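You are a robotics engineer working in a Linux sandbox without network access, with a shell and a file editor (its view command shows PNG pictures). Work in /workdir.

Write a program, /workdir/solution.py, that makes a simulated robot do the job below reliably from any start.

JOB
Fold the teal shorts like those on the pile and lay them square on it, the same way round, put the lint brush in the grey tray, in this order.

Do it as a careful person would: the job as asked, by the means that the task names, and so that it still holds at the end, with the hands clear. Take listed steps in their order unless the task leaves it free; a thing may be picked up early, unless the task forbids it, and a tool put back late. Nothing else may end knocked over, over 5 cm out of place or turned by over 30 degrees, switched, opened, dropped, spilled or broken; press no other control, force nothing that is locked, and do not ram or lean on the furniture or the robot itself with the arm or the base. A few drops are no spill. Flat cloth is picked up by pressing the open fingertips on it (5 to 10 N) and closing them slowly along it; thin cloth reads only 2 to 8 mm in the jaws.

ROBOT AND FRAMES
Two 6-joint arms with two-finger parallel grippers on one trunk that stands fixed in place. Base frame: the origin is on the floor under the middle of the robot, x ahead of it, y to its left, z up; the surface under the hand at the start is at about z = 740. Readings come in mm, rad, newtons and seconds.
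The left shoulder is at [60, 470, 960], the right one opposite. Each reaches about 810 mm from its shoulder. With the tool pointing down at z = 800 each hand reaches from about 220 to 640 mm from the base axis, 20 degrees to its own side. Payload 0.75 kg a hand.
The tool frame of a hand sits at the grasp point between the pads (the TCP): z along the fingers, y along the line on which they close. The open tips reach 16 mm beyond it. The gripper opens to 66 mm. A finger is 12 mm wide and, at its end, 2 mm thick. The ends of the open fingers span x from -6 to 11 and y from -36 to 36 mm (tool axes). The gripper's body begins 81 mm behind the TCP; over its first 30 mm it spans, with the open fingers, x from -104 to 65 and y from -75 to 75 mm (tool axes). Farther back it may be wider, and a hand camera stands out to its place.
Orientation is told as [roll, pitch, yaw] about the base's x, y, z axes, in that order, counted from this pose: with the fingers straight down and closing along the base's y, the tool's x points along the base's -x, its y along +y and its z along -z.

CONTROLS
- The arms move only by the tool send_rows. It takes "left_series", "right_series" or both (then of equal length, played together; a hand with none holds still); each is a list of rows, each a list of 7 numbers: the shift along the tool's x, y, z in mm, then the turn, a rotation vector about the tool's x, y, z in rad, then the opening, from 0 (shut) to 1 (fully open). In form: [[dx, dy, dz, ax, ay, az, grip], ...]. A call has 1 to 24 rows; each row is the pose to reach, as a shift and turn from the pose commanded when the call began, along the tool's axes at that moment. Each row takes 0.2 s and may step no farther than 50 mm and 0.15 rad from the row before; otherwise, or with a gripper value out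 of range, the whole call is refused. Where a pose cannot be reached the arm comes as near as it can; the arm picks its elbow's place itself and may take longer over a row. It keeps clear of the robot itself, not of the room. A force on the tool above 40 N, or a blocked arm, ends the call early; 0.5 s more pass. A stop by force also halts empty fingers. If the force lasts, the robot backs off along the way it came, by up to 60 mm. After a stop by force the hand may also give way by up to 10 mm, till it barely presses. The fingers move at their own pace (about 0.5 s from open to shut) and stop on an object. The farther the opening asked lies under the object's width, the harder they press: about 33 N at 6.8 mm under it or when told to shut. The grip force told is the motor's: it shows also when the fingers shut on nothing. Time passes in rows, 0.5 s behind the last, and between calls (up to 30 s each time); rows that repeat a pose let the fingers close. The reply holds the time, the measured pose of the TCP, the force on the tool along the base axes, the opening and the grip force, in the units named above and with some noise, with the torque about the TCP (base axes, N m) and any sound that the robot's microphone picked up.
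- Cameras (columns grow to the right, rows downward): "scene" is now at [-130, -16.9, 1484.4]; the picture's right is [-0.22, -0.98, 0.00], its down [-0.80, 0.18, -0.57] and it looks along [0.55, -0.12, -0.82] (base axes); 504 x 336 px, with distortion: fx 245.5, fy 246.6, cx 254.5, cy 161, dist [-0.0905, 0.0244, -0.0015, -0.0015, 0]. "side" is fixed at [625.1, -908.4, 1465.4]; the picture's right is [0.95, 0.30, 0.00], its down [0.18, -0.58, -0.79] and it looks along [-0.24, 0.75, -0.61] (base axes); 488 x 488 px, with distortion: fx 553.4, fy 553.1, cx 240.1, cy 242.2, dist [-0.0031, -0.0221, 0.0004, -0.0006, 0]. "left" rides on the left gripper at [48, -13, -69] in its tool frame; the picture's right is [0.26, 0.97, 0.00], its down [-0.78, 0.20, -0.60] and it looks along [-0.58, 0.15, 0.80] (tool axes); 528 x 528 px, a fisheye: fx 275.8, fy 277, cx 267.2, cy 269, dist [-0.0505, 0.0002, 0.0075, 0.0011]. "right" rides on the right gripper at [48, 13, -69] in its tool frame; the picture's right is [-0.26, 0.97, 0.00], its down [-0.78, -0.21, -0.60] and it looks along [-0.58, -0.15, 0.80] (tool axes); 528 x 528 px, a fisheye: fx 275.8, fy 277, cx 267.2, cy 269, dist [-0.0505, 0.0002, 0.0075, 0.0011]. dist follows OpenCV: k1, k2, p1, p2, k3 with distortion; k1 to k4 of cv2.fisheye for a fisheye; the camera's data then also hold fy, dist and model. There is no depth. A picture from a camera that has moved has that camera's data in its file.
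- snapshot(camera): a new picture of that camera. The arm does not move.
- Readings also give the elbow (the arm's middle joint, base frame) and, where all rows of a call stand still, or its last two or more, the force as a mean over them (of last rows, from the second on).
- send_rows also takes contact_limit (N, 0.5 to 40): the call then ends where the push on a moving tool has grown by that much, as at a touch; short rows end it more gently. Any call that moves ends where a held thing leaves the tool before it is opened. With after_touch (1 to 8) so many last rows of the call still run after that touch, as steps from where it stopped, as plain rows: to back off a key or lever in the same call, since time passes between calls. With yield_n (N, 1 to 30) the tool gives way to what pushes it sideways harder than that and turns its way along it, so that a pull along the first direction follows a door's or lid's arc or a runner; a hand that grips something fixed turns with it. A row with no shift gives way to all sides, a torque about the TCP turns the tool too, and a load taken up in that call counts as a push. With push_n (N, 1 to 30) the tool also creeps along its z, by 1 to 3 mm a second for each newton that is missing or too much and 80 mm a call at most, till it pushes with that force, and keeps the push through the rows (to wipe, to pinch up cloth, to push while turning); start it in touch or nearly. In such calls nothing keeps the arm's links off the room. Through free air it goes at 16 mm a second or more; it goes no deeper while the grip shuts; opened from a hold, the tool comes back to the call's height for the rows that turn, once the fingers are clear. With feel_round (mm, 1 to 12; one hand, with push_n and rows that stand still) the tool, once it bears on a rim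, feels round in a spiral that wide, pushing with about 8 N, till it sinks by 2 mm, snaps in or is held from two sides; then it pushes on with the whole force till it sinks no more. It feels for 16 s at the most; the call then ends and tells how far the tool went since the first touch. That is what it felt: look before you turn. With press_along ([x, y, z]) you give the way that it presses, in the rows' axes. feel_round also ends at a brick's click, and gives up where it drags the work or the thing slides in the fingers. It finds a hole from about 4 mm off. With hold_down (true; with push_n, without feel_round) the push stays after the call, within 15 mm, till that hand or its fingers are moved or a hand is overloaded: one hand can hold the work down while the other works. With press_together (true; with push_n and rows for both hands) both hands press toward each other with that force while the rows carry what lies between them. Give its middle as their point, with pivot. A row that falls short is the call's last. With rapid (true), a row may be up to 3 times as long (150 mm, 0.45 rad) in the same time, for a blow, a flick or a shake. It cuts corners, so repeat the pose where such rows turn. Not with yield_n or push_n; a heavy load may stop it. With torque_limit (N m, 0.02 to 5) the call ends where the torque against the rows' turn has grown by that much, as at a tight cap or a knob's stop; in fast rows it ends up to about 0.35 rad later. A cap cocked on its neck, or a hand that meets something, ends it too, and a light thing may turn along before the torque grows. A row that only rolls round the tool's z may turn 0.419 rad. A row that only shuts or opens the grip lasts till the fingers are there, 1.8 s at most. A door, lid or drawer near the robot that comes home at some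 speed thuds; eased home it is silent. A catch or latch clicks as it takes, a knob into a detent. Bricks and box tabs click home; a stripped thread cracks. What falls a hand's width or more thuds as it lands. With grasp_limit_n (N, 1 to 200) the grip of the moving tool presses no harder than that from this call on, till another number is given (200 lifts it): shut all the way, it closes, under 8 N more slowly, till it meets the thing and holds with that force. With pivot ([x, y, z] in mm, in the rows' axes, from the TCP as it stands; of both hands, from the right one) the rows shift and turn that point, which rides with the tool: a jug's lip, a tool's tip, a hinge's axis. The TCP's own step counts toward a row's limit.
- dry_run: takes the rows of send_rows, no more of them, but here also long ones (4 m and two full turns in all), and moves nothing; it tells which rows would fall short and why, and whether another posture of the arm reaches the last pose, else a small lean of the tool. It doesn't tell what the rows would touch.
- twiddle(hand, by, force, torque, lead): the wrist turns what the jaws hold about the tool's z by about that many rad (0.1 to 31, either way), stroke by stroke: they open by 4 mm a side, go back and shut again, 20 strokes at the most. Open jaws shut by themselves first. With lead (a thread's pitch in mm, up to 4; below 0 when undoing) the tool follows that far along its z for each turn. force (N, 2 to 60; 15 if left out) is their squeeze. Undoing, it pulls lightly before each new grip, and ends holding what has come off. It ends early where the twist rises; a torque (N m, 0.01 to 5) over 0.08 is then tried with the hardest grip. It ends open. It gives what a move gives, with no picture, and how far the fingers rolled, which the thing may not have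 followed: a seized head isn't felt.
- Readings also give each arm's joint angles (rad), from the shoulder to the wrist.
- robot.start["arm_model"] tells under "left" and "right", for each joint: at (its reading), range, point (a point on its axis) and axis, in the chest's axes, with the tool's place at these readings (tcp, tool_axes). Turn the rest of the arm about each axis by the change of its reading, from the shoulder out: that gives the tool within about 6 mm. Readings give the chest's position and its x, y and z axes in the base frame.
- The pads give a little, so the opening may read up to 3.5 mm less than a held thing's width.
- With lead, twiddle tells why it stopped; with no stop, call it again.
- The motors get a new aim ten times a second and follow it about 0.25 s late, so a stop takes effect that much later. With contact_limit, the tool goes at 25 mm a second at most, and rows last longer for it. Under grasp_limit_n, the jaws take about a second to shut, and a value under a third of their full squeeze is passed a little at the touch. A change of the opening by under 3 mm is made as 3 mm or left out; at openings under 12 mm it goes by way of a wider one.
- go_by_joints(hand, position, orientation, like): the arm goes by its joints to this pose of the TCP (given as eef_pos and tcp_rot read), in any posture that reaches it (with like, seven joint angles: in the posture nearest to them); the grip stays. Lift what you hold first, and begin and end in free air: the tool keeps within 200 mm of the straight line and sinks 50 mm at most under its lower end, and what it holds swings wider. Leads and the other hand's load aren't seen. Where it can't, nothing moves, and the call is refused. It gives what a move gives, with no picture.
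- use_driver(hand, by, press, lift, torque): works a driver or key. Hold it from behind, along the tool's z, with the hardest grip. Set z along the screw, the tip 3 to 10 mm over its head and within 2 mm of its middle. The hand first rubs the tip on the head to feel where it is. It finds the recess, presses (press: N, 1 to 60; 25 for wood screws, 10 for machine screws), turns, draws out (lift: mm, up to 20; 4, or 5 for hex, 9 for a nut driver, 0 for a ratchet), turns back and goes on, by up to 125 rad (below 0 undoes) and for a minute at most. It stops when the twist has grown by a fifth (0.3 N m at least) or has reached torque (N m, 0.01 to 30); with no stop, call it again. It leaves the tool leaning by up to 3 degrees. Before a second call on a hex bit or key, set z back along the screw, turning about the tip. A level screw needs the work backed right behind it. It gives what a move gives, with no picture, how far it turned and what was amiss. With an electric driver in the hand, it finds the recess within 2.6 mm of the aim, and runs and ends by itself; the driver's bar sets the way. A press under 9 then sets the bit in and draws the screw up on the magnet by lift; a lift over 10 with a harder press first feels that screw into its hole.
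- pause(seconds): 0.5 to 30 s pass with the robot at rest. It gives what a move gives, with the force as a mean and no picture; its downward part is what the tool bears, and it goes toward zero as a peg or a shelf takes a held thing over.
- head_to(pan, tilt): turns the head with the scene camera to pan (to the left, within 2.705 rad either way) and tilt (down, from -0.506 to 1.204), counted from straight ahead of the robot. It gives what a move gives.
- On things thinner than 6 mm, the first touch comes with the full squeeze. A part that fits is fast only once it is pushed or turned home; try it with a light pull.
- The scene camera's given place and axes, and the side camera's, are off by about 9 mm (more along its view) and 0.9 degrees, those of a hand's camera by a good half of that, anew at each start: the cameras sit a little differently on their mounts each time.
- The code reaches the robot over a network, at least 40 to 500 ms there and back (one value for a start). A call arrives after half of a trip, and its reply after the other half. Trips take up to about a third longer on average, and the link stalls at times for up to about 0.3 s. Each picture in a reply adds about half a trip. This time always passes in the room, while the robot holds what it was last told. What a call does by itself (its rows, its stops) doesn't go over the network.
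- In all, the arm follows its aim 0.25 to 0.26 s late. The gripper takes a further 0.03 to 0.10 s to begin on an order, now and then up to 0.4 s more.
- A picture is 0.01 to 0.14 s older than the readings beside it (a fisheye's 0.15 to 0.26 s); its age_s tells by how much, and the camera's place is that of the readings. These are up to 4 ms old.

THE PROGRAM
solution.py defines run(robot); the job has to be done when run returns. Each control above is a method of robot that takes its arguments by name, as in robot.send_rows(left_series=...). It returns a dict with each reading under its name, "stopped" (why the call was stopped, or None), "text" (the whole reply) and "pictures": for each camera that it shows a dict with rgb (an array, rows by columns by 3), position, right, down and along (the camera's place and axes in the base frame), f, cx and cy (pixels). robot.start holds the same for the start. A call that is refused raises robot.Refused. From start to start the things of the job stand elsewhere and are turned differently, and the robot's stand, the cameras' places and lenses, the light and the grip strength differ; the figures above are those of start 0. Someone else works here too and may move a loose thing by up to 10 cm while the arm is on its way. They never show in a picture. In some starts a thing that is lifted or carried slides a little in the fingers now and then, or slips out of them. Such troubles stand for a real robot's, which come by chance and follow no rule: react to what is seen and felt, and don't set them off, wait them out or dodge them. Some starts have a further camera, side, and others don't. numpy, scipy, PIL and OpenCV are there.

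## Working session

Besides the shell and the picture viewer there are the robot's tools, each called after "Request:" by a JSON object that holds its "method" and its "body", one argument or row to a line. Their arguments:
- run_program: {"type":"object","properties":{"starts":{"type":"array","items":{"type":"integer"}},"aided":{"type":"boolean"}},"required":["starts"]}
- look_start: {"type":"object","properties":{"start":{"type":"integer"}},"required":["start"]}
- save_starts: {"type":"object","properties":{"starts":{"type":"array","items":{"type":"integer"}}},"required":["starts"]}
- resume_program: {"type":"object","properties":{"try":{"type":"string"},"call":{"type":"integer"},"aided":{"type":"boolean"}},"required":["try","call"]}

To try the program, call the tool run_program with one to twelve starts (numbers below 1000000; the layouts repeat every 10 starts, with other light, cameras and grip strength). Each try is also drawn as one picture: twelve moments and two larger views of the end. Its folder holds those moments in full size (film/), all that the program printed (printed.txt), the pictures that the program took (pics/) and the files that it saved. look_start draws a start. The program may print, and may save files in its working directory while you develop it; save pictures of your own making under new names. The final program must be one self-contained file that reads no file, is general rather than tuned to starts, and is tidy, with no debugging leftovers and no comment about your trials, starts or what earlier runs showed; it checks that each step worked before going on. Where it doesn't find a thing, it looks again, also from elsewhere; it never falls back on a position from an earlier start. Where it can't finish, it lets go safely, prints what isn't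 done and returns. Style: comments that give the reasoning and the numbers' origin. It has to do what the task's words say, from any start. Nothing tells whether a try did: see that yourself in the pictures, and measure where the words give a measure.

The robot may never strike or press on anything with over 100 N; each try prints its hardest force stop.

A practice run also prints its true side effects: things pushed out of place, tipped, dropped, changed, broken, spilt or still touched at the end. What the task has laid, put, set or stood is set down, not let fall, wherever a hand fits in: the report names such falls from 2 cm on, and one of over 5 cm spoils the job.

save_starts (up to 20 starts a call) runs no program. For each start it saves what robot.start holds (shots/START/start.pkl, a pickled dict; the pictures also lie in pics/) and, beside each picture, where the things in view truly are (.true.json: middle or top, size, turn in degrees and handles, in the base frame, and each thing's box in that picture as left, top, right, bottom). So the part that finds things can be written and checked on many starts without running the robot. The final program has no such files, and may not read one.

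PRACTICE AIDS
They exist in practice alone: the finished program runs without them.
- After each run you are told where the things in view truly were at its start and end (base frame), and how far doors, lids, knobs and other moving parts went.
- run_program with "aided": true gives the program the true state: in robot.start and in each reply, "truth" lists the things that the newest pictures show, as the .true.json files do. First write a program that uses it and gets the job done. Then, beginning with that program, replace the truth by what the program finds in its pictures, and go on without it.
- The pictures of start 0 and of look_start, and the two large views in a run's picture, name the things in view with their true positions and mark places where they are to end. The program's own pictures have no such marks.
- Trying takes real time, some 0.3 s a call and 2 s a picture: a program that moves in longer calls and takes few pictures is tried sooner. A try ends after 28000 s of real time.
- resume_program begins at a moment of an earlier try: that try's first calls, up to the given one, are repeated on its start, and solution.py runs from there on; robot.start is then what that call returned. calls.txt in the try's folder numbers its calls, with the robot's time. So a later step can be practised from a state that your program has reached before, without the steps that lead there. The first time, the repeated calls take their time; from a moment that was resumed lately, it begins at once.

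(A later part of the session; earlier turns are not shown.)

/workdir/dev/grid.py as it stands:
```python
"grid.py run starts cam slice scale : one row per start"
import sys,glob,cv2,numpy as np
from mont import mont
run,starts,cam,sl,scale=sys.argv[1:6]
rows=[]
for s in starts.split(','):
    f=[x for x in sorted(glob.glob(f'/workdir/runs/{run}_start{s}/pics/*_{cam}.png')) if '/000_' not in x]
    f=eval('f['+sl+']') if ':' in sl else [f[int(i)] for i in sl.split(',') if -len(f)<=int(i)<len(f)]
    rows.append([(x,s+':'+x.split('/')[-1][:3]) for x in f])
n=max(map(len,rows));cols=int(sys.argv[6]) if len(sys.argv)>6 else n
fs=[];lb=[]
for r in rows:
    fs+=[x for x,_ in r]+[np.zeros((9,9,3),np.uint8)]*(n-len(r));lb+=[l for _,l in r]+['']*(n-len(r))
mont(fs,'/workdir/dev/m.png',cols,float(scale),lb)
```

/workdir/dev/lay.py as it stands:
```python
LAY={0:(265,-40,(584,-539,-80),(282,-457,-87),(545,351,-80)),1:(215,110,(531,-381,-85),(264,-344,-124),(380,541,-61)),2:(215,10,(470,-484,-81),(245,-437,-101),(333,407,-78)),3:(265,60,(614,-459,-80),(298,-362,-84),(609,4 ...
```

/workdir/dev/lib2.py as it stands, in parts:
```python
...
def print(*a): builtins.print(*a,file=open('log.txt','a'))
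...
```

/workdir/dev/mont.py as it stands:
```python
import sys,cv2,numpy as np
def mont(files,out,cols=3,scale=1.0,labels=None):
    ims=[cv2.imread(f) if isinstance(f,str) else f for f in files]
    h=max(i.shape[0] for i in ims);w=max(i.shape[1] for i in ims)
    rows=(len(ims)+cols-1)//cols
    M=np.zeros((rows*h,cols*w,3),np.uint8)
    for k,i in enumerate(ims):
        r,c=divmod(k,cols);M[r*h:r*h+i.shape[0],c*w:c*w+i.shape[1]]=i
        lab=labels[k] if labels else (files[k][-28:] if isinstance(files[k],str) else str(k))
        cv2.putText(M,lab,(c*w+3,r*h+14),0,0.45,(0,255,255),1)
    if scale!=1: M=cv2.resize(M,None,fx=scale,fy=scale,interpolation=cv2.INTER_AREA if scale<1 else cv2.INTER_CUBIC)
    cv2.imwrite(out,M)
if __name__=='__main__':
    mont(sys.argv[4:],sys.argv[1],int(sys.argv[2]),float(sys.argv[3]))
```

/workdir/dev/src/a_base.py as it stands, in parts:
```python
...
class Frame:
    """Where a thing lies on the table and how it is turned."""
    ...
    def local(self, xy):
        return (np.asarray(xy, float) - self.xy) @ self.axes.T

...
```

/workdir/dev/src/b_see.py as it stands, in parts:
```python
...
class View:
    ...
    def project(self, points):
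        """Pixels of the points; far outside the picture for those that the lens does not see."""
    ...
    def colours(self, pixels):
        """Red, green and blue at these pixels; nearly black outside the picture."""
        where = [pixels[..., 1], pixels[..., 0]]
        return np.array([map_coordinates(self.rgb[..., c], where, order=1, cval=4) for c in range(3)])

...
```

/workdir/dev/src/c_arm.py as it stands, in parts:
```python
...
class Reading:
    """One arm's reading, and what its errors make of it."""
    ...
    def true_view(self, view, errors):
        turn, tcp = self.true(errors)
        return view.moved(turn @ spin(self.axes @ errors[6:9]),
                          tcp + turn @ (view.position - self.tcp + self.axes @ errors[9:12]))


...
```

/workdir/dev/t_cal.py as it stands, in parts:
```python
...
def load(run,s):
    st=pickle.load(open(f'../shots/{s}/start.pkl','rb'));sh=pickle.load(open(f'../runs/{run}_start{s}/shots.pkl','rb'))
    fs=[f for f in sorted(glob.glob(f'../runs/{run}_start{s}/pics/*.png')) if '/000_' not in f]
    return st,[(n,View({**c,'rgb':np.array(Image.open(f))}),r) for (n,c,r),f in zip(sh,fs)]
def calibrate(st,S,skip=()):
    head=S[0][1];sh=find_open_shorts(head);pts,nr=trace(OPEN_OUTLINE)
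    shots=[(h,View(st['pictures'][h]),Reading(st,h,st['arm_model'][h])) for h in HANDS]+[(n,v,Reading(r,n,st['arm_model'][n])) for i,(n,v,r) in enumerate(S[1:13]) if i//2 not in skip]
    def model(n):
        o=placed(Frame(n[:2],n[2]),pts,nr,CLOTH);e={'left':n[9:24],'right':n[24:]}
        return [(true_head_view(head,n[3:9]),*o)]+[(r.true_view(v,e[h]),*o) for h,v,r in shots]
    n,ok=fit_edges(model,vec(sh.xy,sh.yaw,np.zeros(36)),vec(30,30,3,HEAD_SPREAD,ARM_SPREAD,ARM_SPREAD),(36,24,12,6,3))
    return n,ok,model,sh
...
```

View /workdir/dev/m.png

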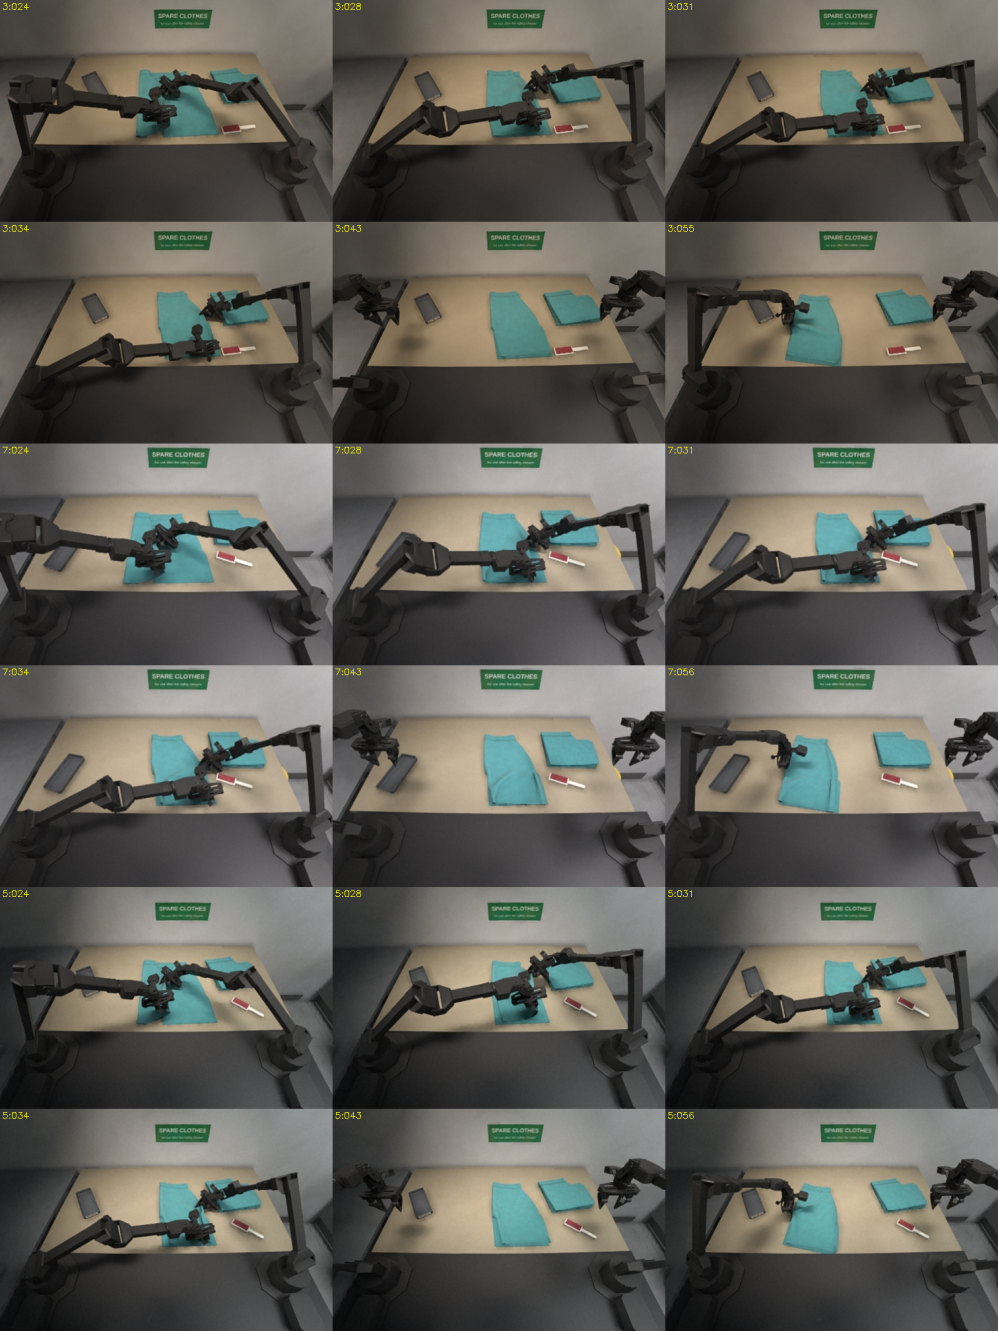

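```bash
cd /workdir/dev; python3 - <<'E'
import pickle,glob,numpy as np
for d in sorted(glob.glob('../runs/01[13]_start*')):
    try: sh=pickle.load(open(d+'/shots.pkl','rb'))
    except Exception as e: print(d,e);continue
    tr={}
    for c,p,r in sh:
        for t in r.get('truth',[]):
            if t['name']=='teal shorts': continue
            q=t.get('centre',t.get('top'));k=t['name'][:6]+str(round(q[2]/8))
            tr.setdefault(k,[])
            if not tr[k] or np.hypot(*(np.array(q[:2])-tr[k][-1][1:]))>6: tr[k].append([int(r['t']),int(q[0]),int(q[1])])
    print(d[8:],{k:v for k,v in tr.items() if len(v)>1 and k!='folded94'})
print([t for t in sh[-1][2]['truth']])
E
cat ../runs/013_start0/printed.txt | head -30
```

```text
011_start0 {'folded96': [[3, 584, -539], [240, 574, -590], [253, 596, -538]], 'folded95': [[236, 585, -539], [249, 574, -590]], 'folded93': [[236, 577, -535], [249, 567, -584]]}
011_start1 {'folded96': [[4, 531, -381], [265, 520, -429], [280, 545, -374]], 'folded95': [[261, 532, -380], [275, 521, -429]], 'folded93': [[261, 525, -375], [275, 514, -423]]}
011_start10 {'folded96': [[3, 584, -539], [267, 570, -594], [282, 593, -542]], 'flow v95': [[3, 60, 740], [30, 110, 740], [30, 60, 740]], 'folded95': [[262, 585, -539], [277, 571, -594]], 'folded93': [[262, 577, -535], [277, 564, -589]]}
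011_start11 {'folded96': [[3, 531, -381], [241, 517, -430], [253, 543, -379]], 'folded95': [[237, 532, -381], [249, 518, -430]], 'folded93': [[237, 525, -376], [249, 511, -424]]}
011_start2 {'folded96': [[3, 470, -484], [254, 455, -544], [267, 474, -492]], 'folded95': [[249, 470, -485], [263, 456, -544]], 'folded93': [[249, 463, -480], [263, 448, -538]]}
011_start3 {'folded96': [[3, 614, -459], [215, 604, -503], [225, 624, -455]], 'folded95': [[211, 615, -459], [222, 604, -503]], 'folded93': [[211, 607, -455], [222, 597, -498]]}
011_start4 {'folded96': [[3, 569, -413], [218, 557, -462], [228, 579, -411]], 'folded95': [[214, 569, -413], [224, 558, -462]], 'folded93': [[214, 562, -409], [224, 551, -457]]}
011_start5 {'folded96': [[3, 638, -439], [220, 625, -485], [229, 636, -474]], 'folded95': [[216, 640, -439], [227, 626, -485]], 'folded93': [[216, 632, -435], [227, 618, -480]]}
011_start6 {'folded96': [[3, 500, -438], [208, 486, -492], [217, 505, -435]], 'folded95': [[205, 500, -438], [214, 486, -492]], 'folded93': [[205, 494, -432], [214, 481, -486]]}
011_start7 {'folded96': [[4, 625, -402], [224, 610, -452], [235, 634, -395]], 'folded95': [[220, 626, -402], [231, 610, -452]], 'folded93': [[220, 619, -397], [231, 605, -443]]}
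011_start8 {'folded96': [[4, 577, -376], [265, 561, -423], [278, 583, -375]], 'folded95': [[260, 577, -376], [274, 562, -423]], 'folded93': [[260, 572, -369], [274, 556, -416]]}
011_start9 {'folded96': [[3, 572, -498], [211, 563, -549], [222, 587, -494]], 'folded95': [[208, 572, -498], [218, 563, -549]], 'folded93': [[208, 565, -494], [218, 556, -543]]}
013_start0 {}
013_start1 {}
013_start2 {}
013_start3 {}
013_start4 {}
013_start5 {}
[{'name': 'teal shorts', 'centre': [460.0, 59.0, 743.0], 'corners': [[259.0, -276.0, 744.0], [688.0, -138.0, 745.0], [686.0, 255.0, 751.0], [254.0, 375.0, 754.0]], 'top_z': 763.0, 'own_corners': [[254.0, 375.0, 754.0], [259.0, -276.0, 744.0], [688.0, -138.0, 745.0], [686.0, 255.0, 751.0]], 'lies_open': 0.94, 'neck': [692.0, 60.0, 742.0]}, {'name': 'lint brush', 'centre': [354.0, -441.0, 751.0], 'size': [185.0, 46.0, 22.0], 'yaw': -128.0, 'tilt': 0, 'foot_top_z': [740.0, 762.0]}, {'name': 'spare tray', 'top': [560.0, 508.0, 744.0], 'size': [94.0, 234.0], 'yaw': -60.0}, {'name': 'grey tray', 'centre': [560.0, 508.0, 754.0], 'size': [100.0, 240.0, 28.0], 'yaw': -60.0, 'tilt': 0, 'foot_top_z': [740.0, 768.0]}, {'name': 'folded teal shorts', 'centre': [631.0, -435.0, 748.0], 'size': [317.0, 278.0, 16.0], 'yaw': -81.0, 'tilt': 0, 'foot_top_z': [740.0, 756.0]}, {'name': 'folded teal shorts', 'centre': [638.0, -439.0, 764.0], 'size': [317.0, 278.0, 16.0], 'yaw': -78.0, 'tilt': 0, 'foot_top_z': [756.0, 772.0]}]
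```

```bash
cd /workdir; for s in 0 2 9; do echo == $s; cut -c1-150 runs/010_start$s/log.txt | grep -v "^t:\|^left_\|^right_\|^cal" | sed -n '1,/FOLDED/p' | grep -v "both\|press\|up l" | uniq; done; cd dev;  python3 grid.py 010 0,2 scene 0,1,2,3,6,7 0.66 3
```

```text
== 0
   truth [[265, 277, 746], [265, -357, 746], [744, -239, 747], [744, 154, 751]] [745, -40, 742] 758.0 1.0
[16.8] pinch l [288.3 255.3 742. ] e [ 1.2 -4.5  0. ] F [-0.9  1.2 11.3] w 3.8 11.2 
   truth [[276, 267, 751], [265, -358, 744], [744, -238, 745], [742, 157, 750]] [744, -38, 742] 768.0 1.0
   truth [[281, 352, 807], [236, -302, 745], [695, -181, 745], [707, 206, 750]] [701, 15, 742] 826.0 0.96
   truth [[248, -53, 816], [235, -302, 744], [695, -182, 745], [700, 2, 753]] [700, 17, 742] 840.0 0.68
   truth [[248, -54, 817], [235, -302, 744], [695, -182, 745], [700, 2, 753]] [700, 17, 742] 841.0 0.68
   truth [[248, -54, 817], [235, -302, 744], [695, -182, 745], [699, 2, 754]] [700, 17, 742] 841.0 0.68
[35.2] grip r [474.2  10.1 773.6] e [-0.7  1.1 -7.4] F [5.3 4.2 0. ] w 2.1 33.3 
   truth [[246, -58, 816], [235, -302, 744], [695, -182, 745], [698, 1, 755]] [700, 17, 742] 842.0 0.68
   truth [[242, -232, 799], [235, -302, 743], [696, -182, 743], [694, -184, 756]] [699, 6, 759] 852.0 0.49
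   truth [[244, -266, 765], [234, -302, 742], [696, -182, 741], [700, -197, 750]] [698, -5, 764] 824.0 0.5
   truth [[245, -270, 764], [232, -302, 743], [696, -182, 741], [699, -197, 749]] [699, -5, 764] 817.0 0.5
   truth [[240, -259, 756], [232, -302, 742], [696, -182, 741], [699, -197, 749]] [699, -5, 764] 810.0 0.5
FOLDED
== 2
   truth [[215, 327, 746], [215, -307, 746], [695, -188, 747], [694, 205, 751]] [695, 10, 742] 758.0 1.0
[16.5] pinch l [234.9 310.3 742.7] e [ 4.6 -5.   0. ] F [2.3 0.2 9.5] w 5.2 4.3 
[18.4] STOP l [231.7 312.7 766.8] e [0. 0. 0.] F [ 1.7 -0.8  0.7] w 0.0 15.6 stopped in row 3 (left hand): the held thing left the tool; the commanded
MISSED ['left']
[26.5] pinch l [236.4 309.4 742.8] e [0.9 0.1 0. ] F [-1.3  1.7 15.1] w 3.0 19.9 
   truth [[226, 326, 765], [218, -307, 745], [688, -179, 745], [684, 215, 750]] [686, 20, 742] 782.0 1.0
   truth [[230, 350, 816], [217, -296, 745], [672, -154, 745], [663, 238, 750]] [668, 44, 742] 836.0 0.97
   truth [[216, -31, 821], [216, -296, 744], [672, -154, 745], [659, 17, 755]] [668, 45, 742] 846.0 0.7
   truth [[216, -33, 821], [216, -296, 744], [672, -154, 745], [659, 17, 755]] [668, 45, 742] 847.0 0.7
   truth [[216, -33, 821], [216, -296, 744], [672, -154, 745], [659, 16, 756]] [668, 45, 742] 847.0 0.7
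[45.4] grip r [496.8  45.  773.1] e [-3.3  5.2 -8.8] F [ 8.4  6.9 -2.4] w 8.5 3.2 
   truth [[216, -34, 821], [216, -296, 744], [672, -154, 745], [659, 18, 757]] [668, 45, 742] 847.0 0.69
   truth [[218, -203, 804], [215, -296, 743], [673, -154, 745], [651, -146, 759]] [666, 41, 753] 829.0 0.52
   truth [[219, -238, 768], [211, -297, 742], [673, -154, 744], [657, -158, 757]] [665, 32, 759] 791.0 0.5
   truth [[221, -251, 769], [208, -301, 742], [674, -152, 744], [657, -159, 757]] [660, 32, 760] 792.0 0.5
   truth [[225, -249, 760], [208, -302, 742], [674, -152, 744], [658, -158, 756]] [660, 33, 759] 778.0 0.5
FOLDED
== 9
   truth [[215, 327, 746], [215, -307, 746], [694, -189, 747], [694, 204, 751]] [695, 10, 742] 758.0 1.0
[10.4] pinch l [236.  311.6 742.3] e [ 4.9 -6.8  0. ] F [-0.7  0.5 11.9] w 2.2 33.0 
   truth [[216, 316, 770], [218, -305, 744], [686, -180, 745], [688, 210, 750]] [687, 18, 742] 784.0 1.0
   truth [[223, 341, 818], [211, -287, 745], [670, -161, 745], [677, 226, 750]] [673, 36, 742] 832.0 0.98
   truth [[213, -39, 828], [211, -287, 744], [670, -161, 745], [673, 51, 754]] [672, 38, 742] 846.0 0.71
   truth [[213, -40, 828], [211, -287, 744], [670, -161, 745], [673, 51, 754]] [672, 38, 742] 846.0 0.71
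[25.2] grip r [396.1  23.5 773.8] e [-2.7  2.2 -4.6] F [ 4.8  4.6 -0.8] w 2.6 32.9 
   truth [[213, -40, 828], [211, -287, 744], [670, -161, 745], [673, 51, 754]] [672, 38, 742] 846.0 0.71
   truth [[210, -217, 812], [210, -287, 743], [670, -162, 745], [669, -144, 757]] [671, 36, 750] 848.0 0.5
   truth [[212, -244, 782], [209, -287, 742], [670, -162, 743], [674, -155, 756]] [671, 31, 756] 818.0 0.5
   truth [[211, -244, 782], [207, -287, 742], [670, -162, 743], [675, -156, 756]] [671, 30, 756] 810.0 0.5
   truth [[221, -292, 748], [207, -288, 742], [670, -162, 743], [675, -156, 756]] [671, 31, 755] 802.0 0.5
FOLDED
```

View /workdir/dev/m.png

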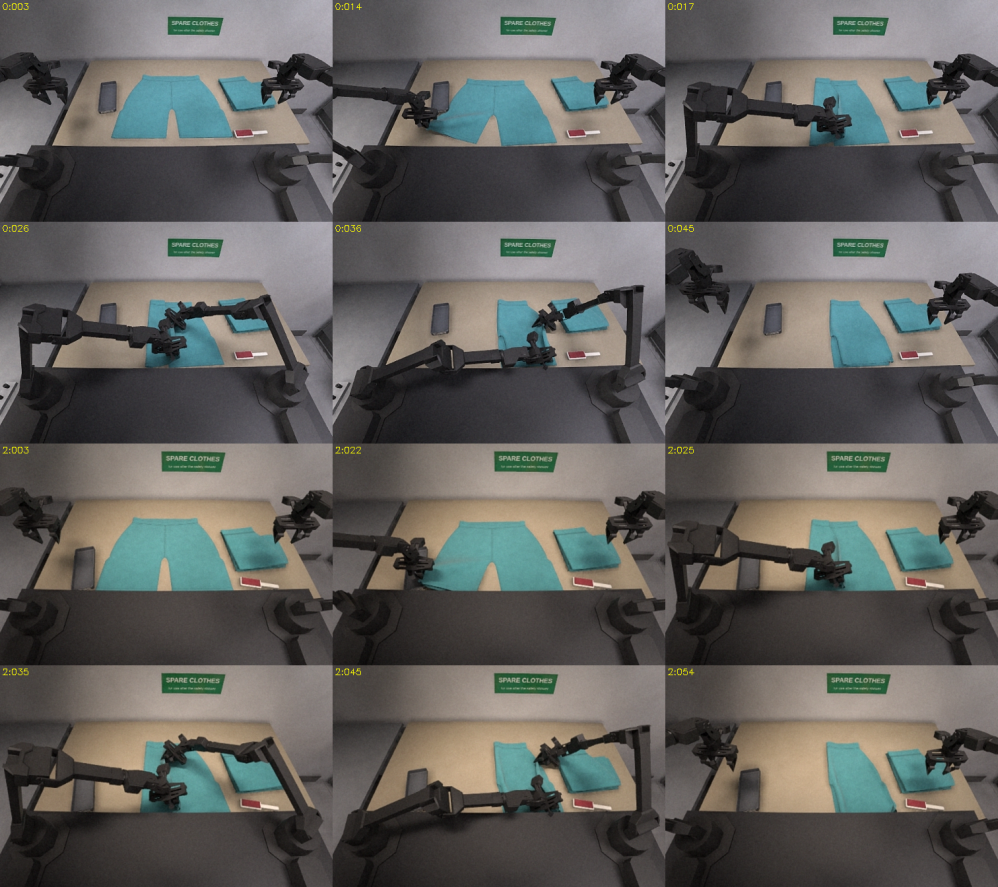

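```bash
cd /workdir/dev; cat > t3.py <<'E'
from t_cal import *
out=[]
for s,i in((2,8),(7,8),(5,8)):
    st,S=load('011',s);n,ok,model,sh=calibrate(st,S);xh,y0,p,br,tr=LAY[s%10]
    T=Frame((xh+480,y0),0);E=Frame(n[:2],n[2])
    for j in (2,8):
        nm,v,r=S[j];v=Reading(r,nm,st['arm_model'][nm]).true_view(v,n[24:])
        B=Frame(br[:2],br[2]);g=np.moveaxis(np.mgrid[-50:50:.5,-125:125:.5],0,-1)[...,::-1]
        P=E.at(T.local(B.at(g)));im=v.colours(v.project(np.dstack([P,np.full(P.shape[:2],756)])))
        im=np.ascontiguousarray(np.uint8(np.clip(np.moveaxis(im,0,-1),0,255)))
        for x in(-92.5,0,92.5): cv2.line(im,(int((x+125)*2),0),(int((x+125)*2),199),(255,255,0),1)
        for y in(-23,23): cv2.line(im,(0,int((y+50)*2)),(499,int((y+50)*2)),(255,255,0),1)
        out.append(im)
Image.fromarray(np.vstack([np.hstack(out[i:i+2]) for i in(0,2,4)])).save('m.png')
E
python3 t3.py
```

```text
(no output)
```

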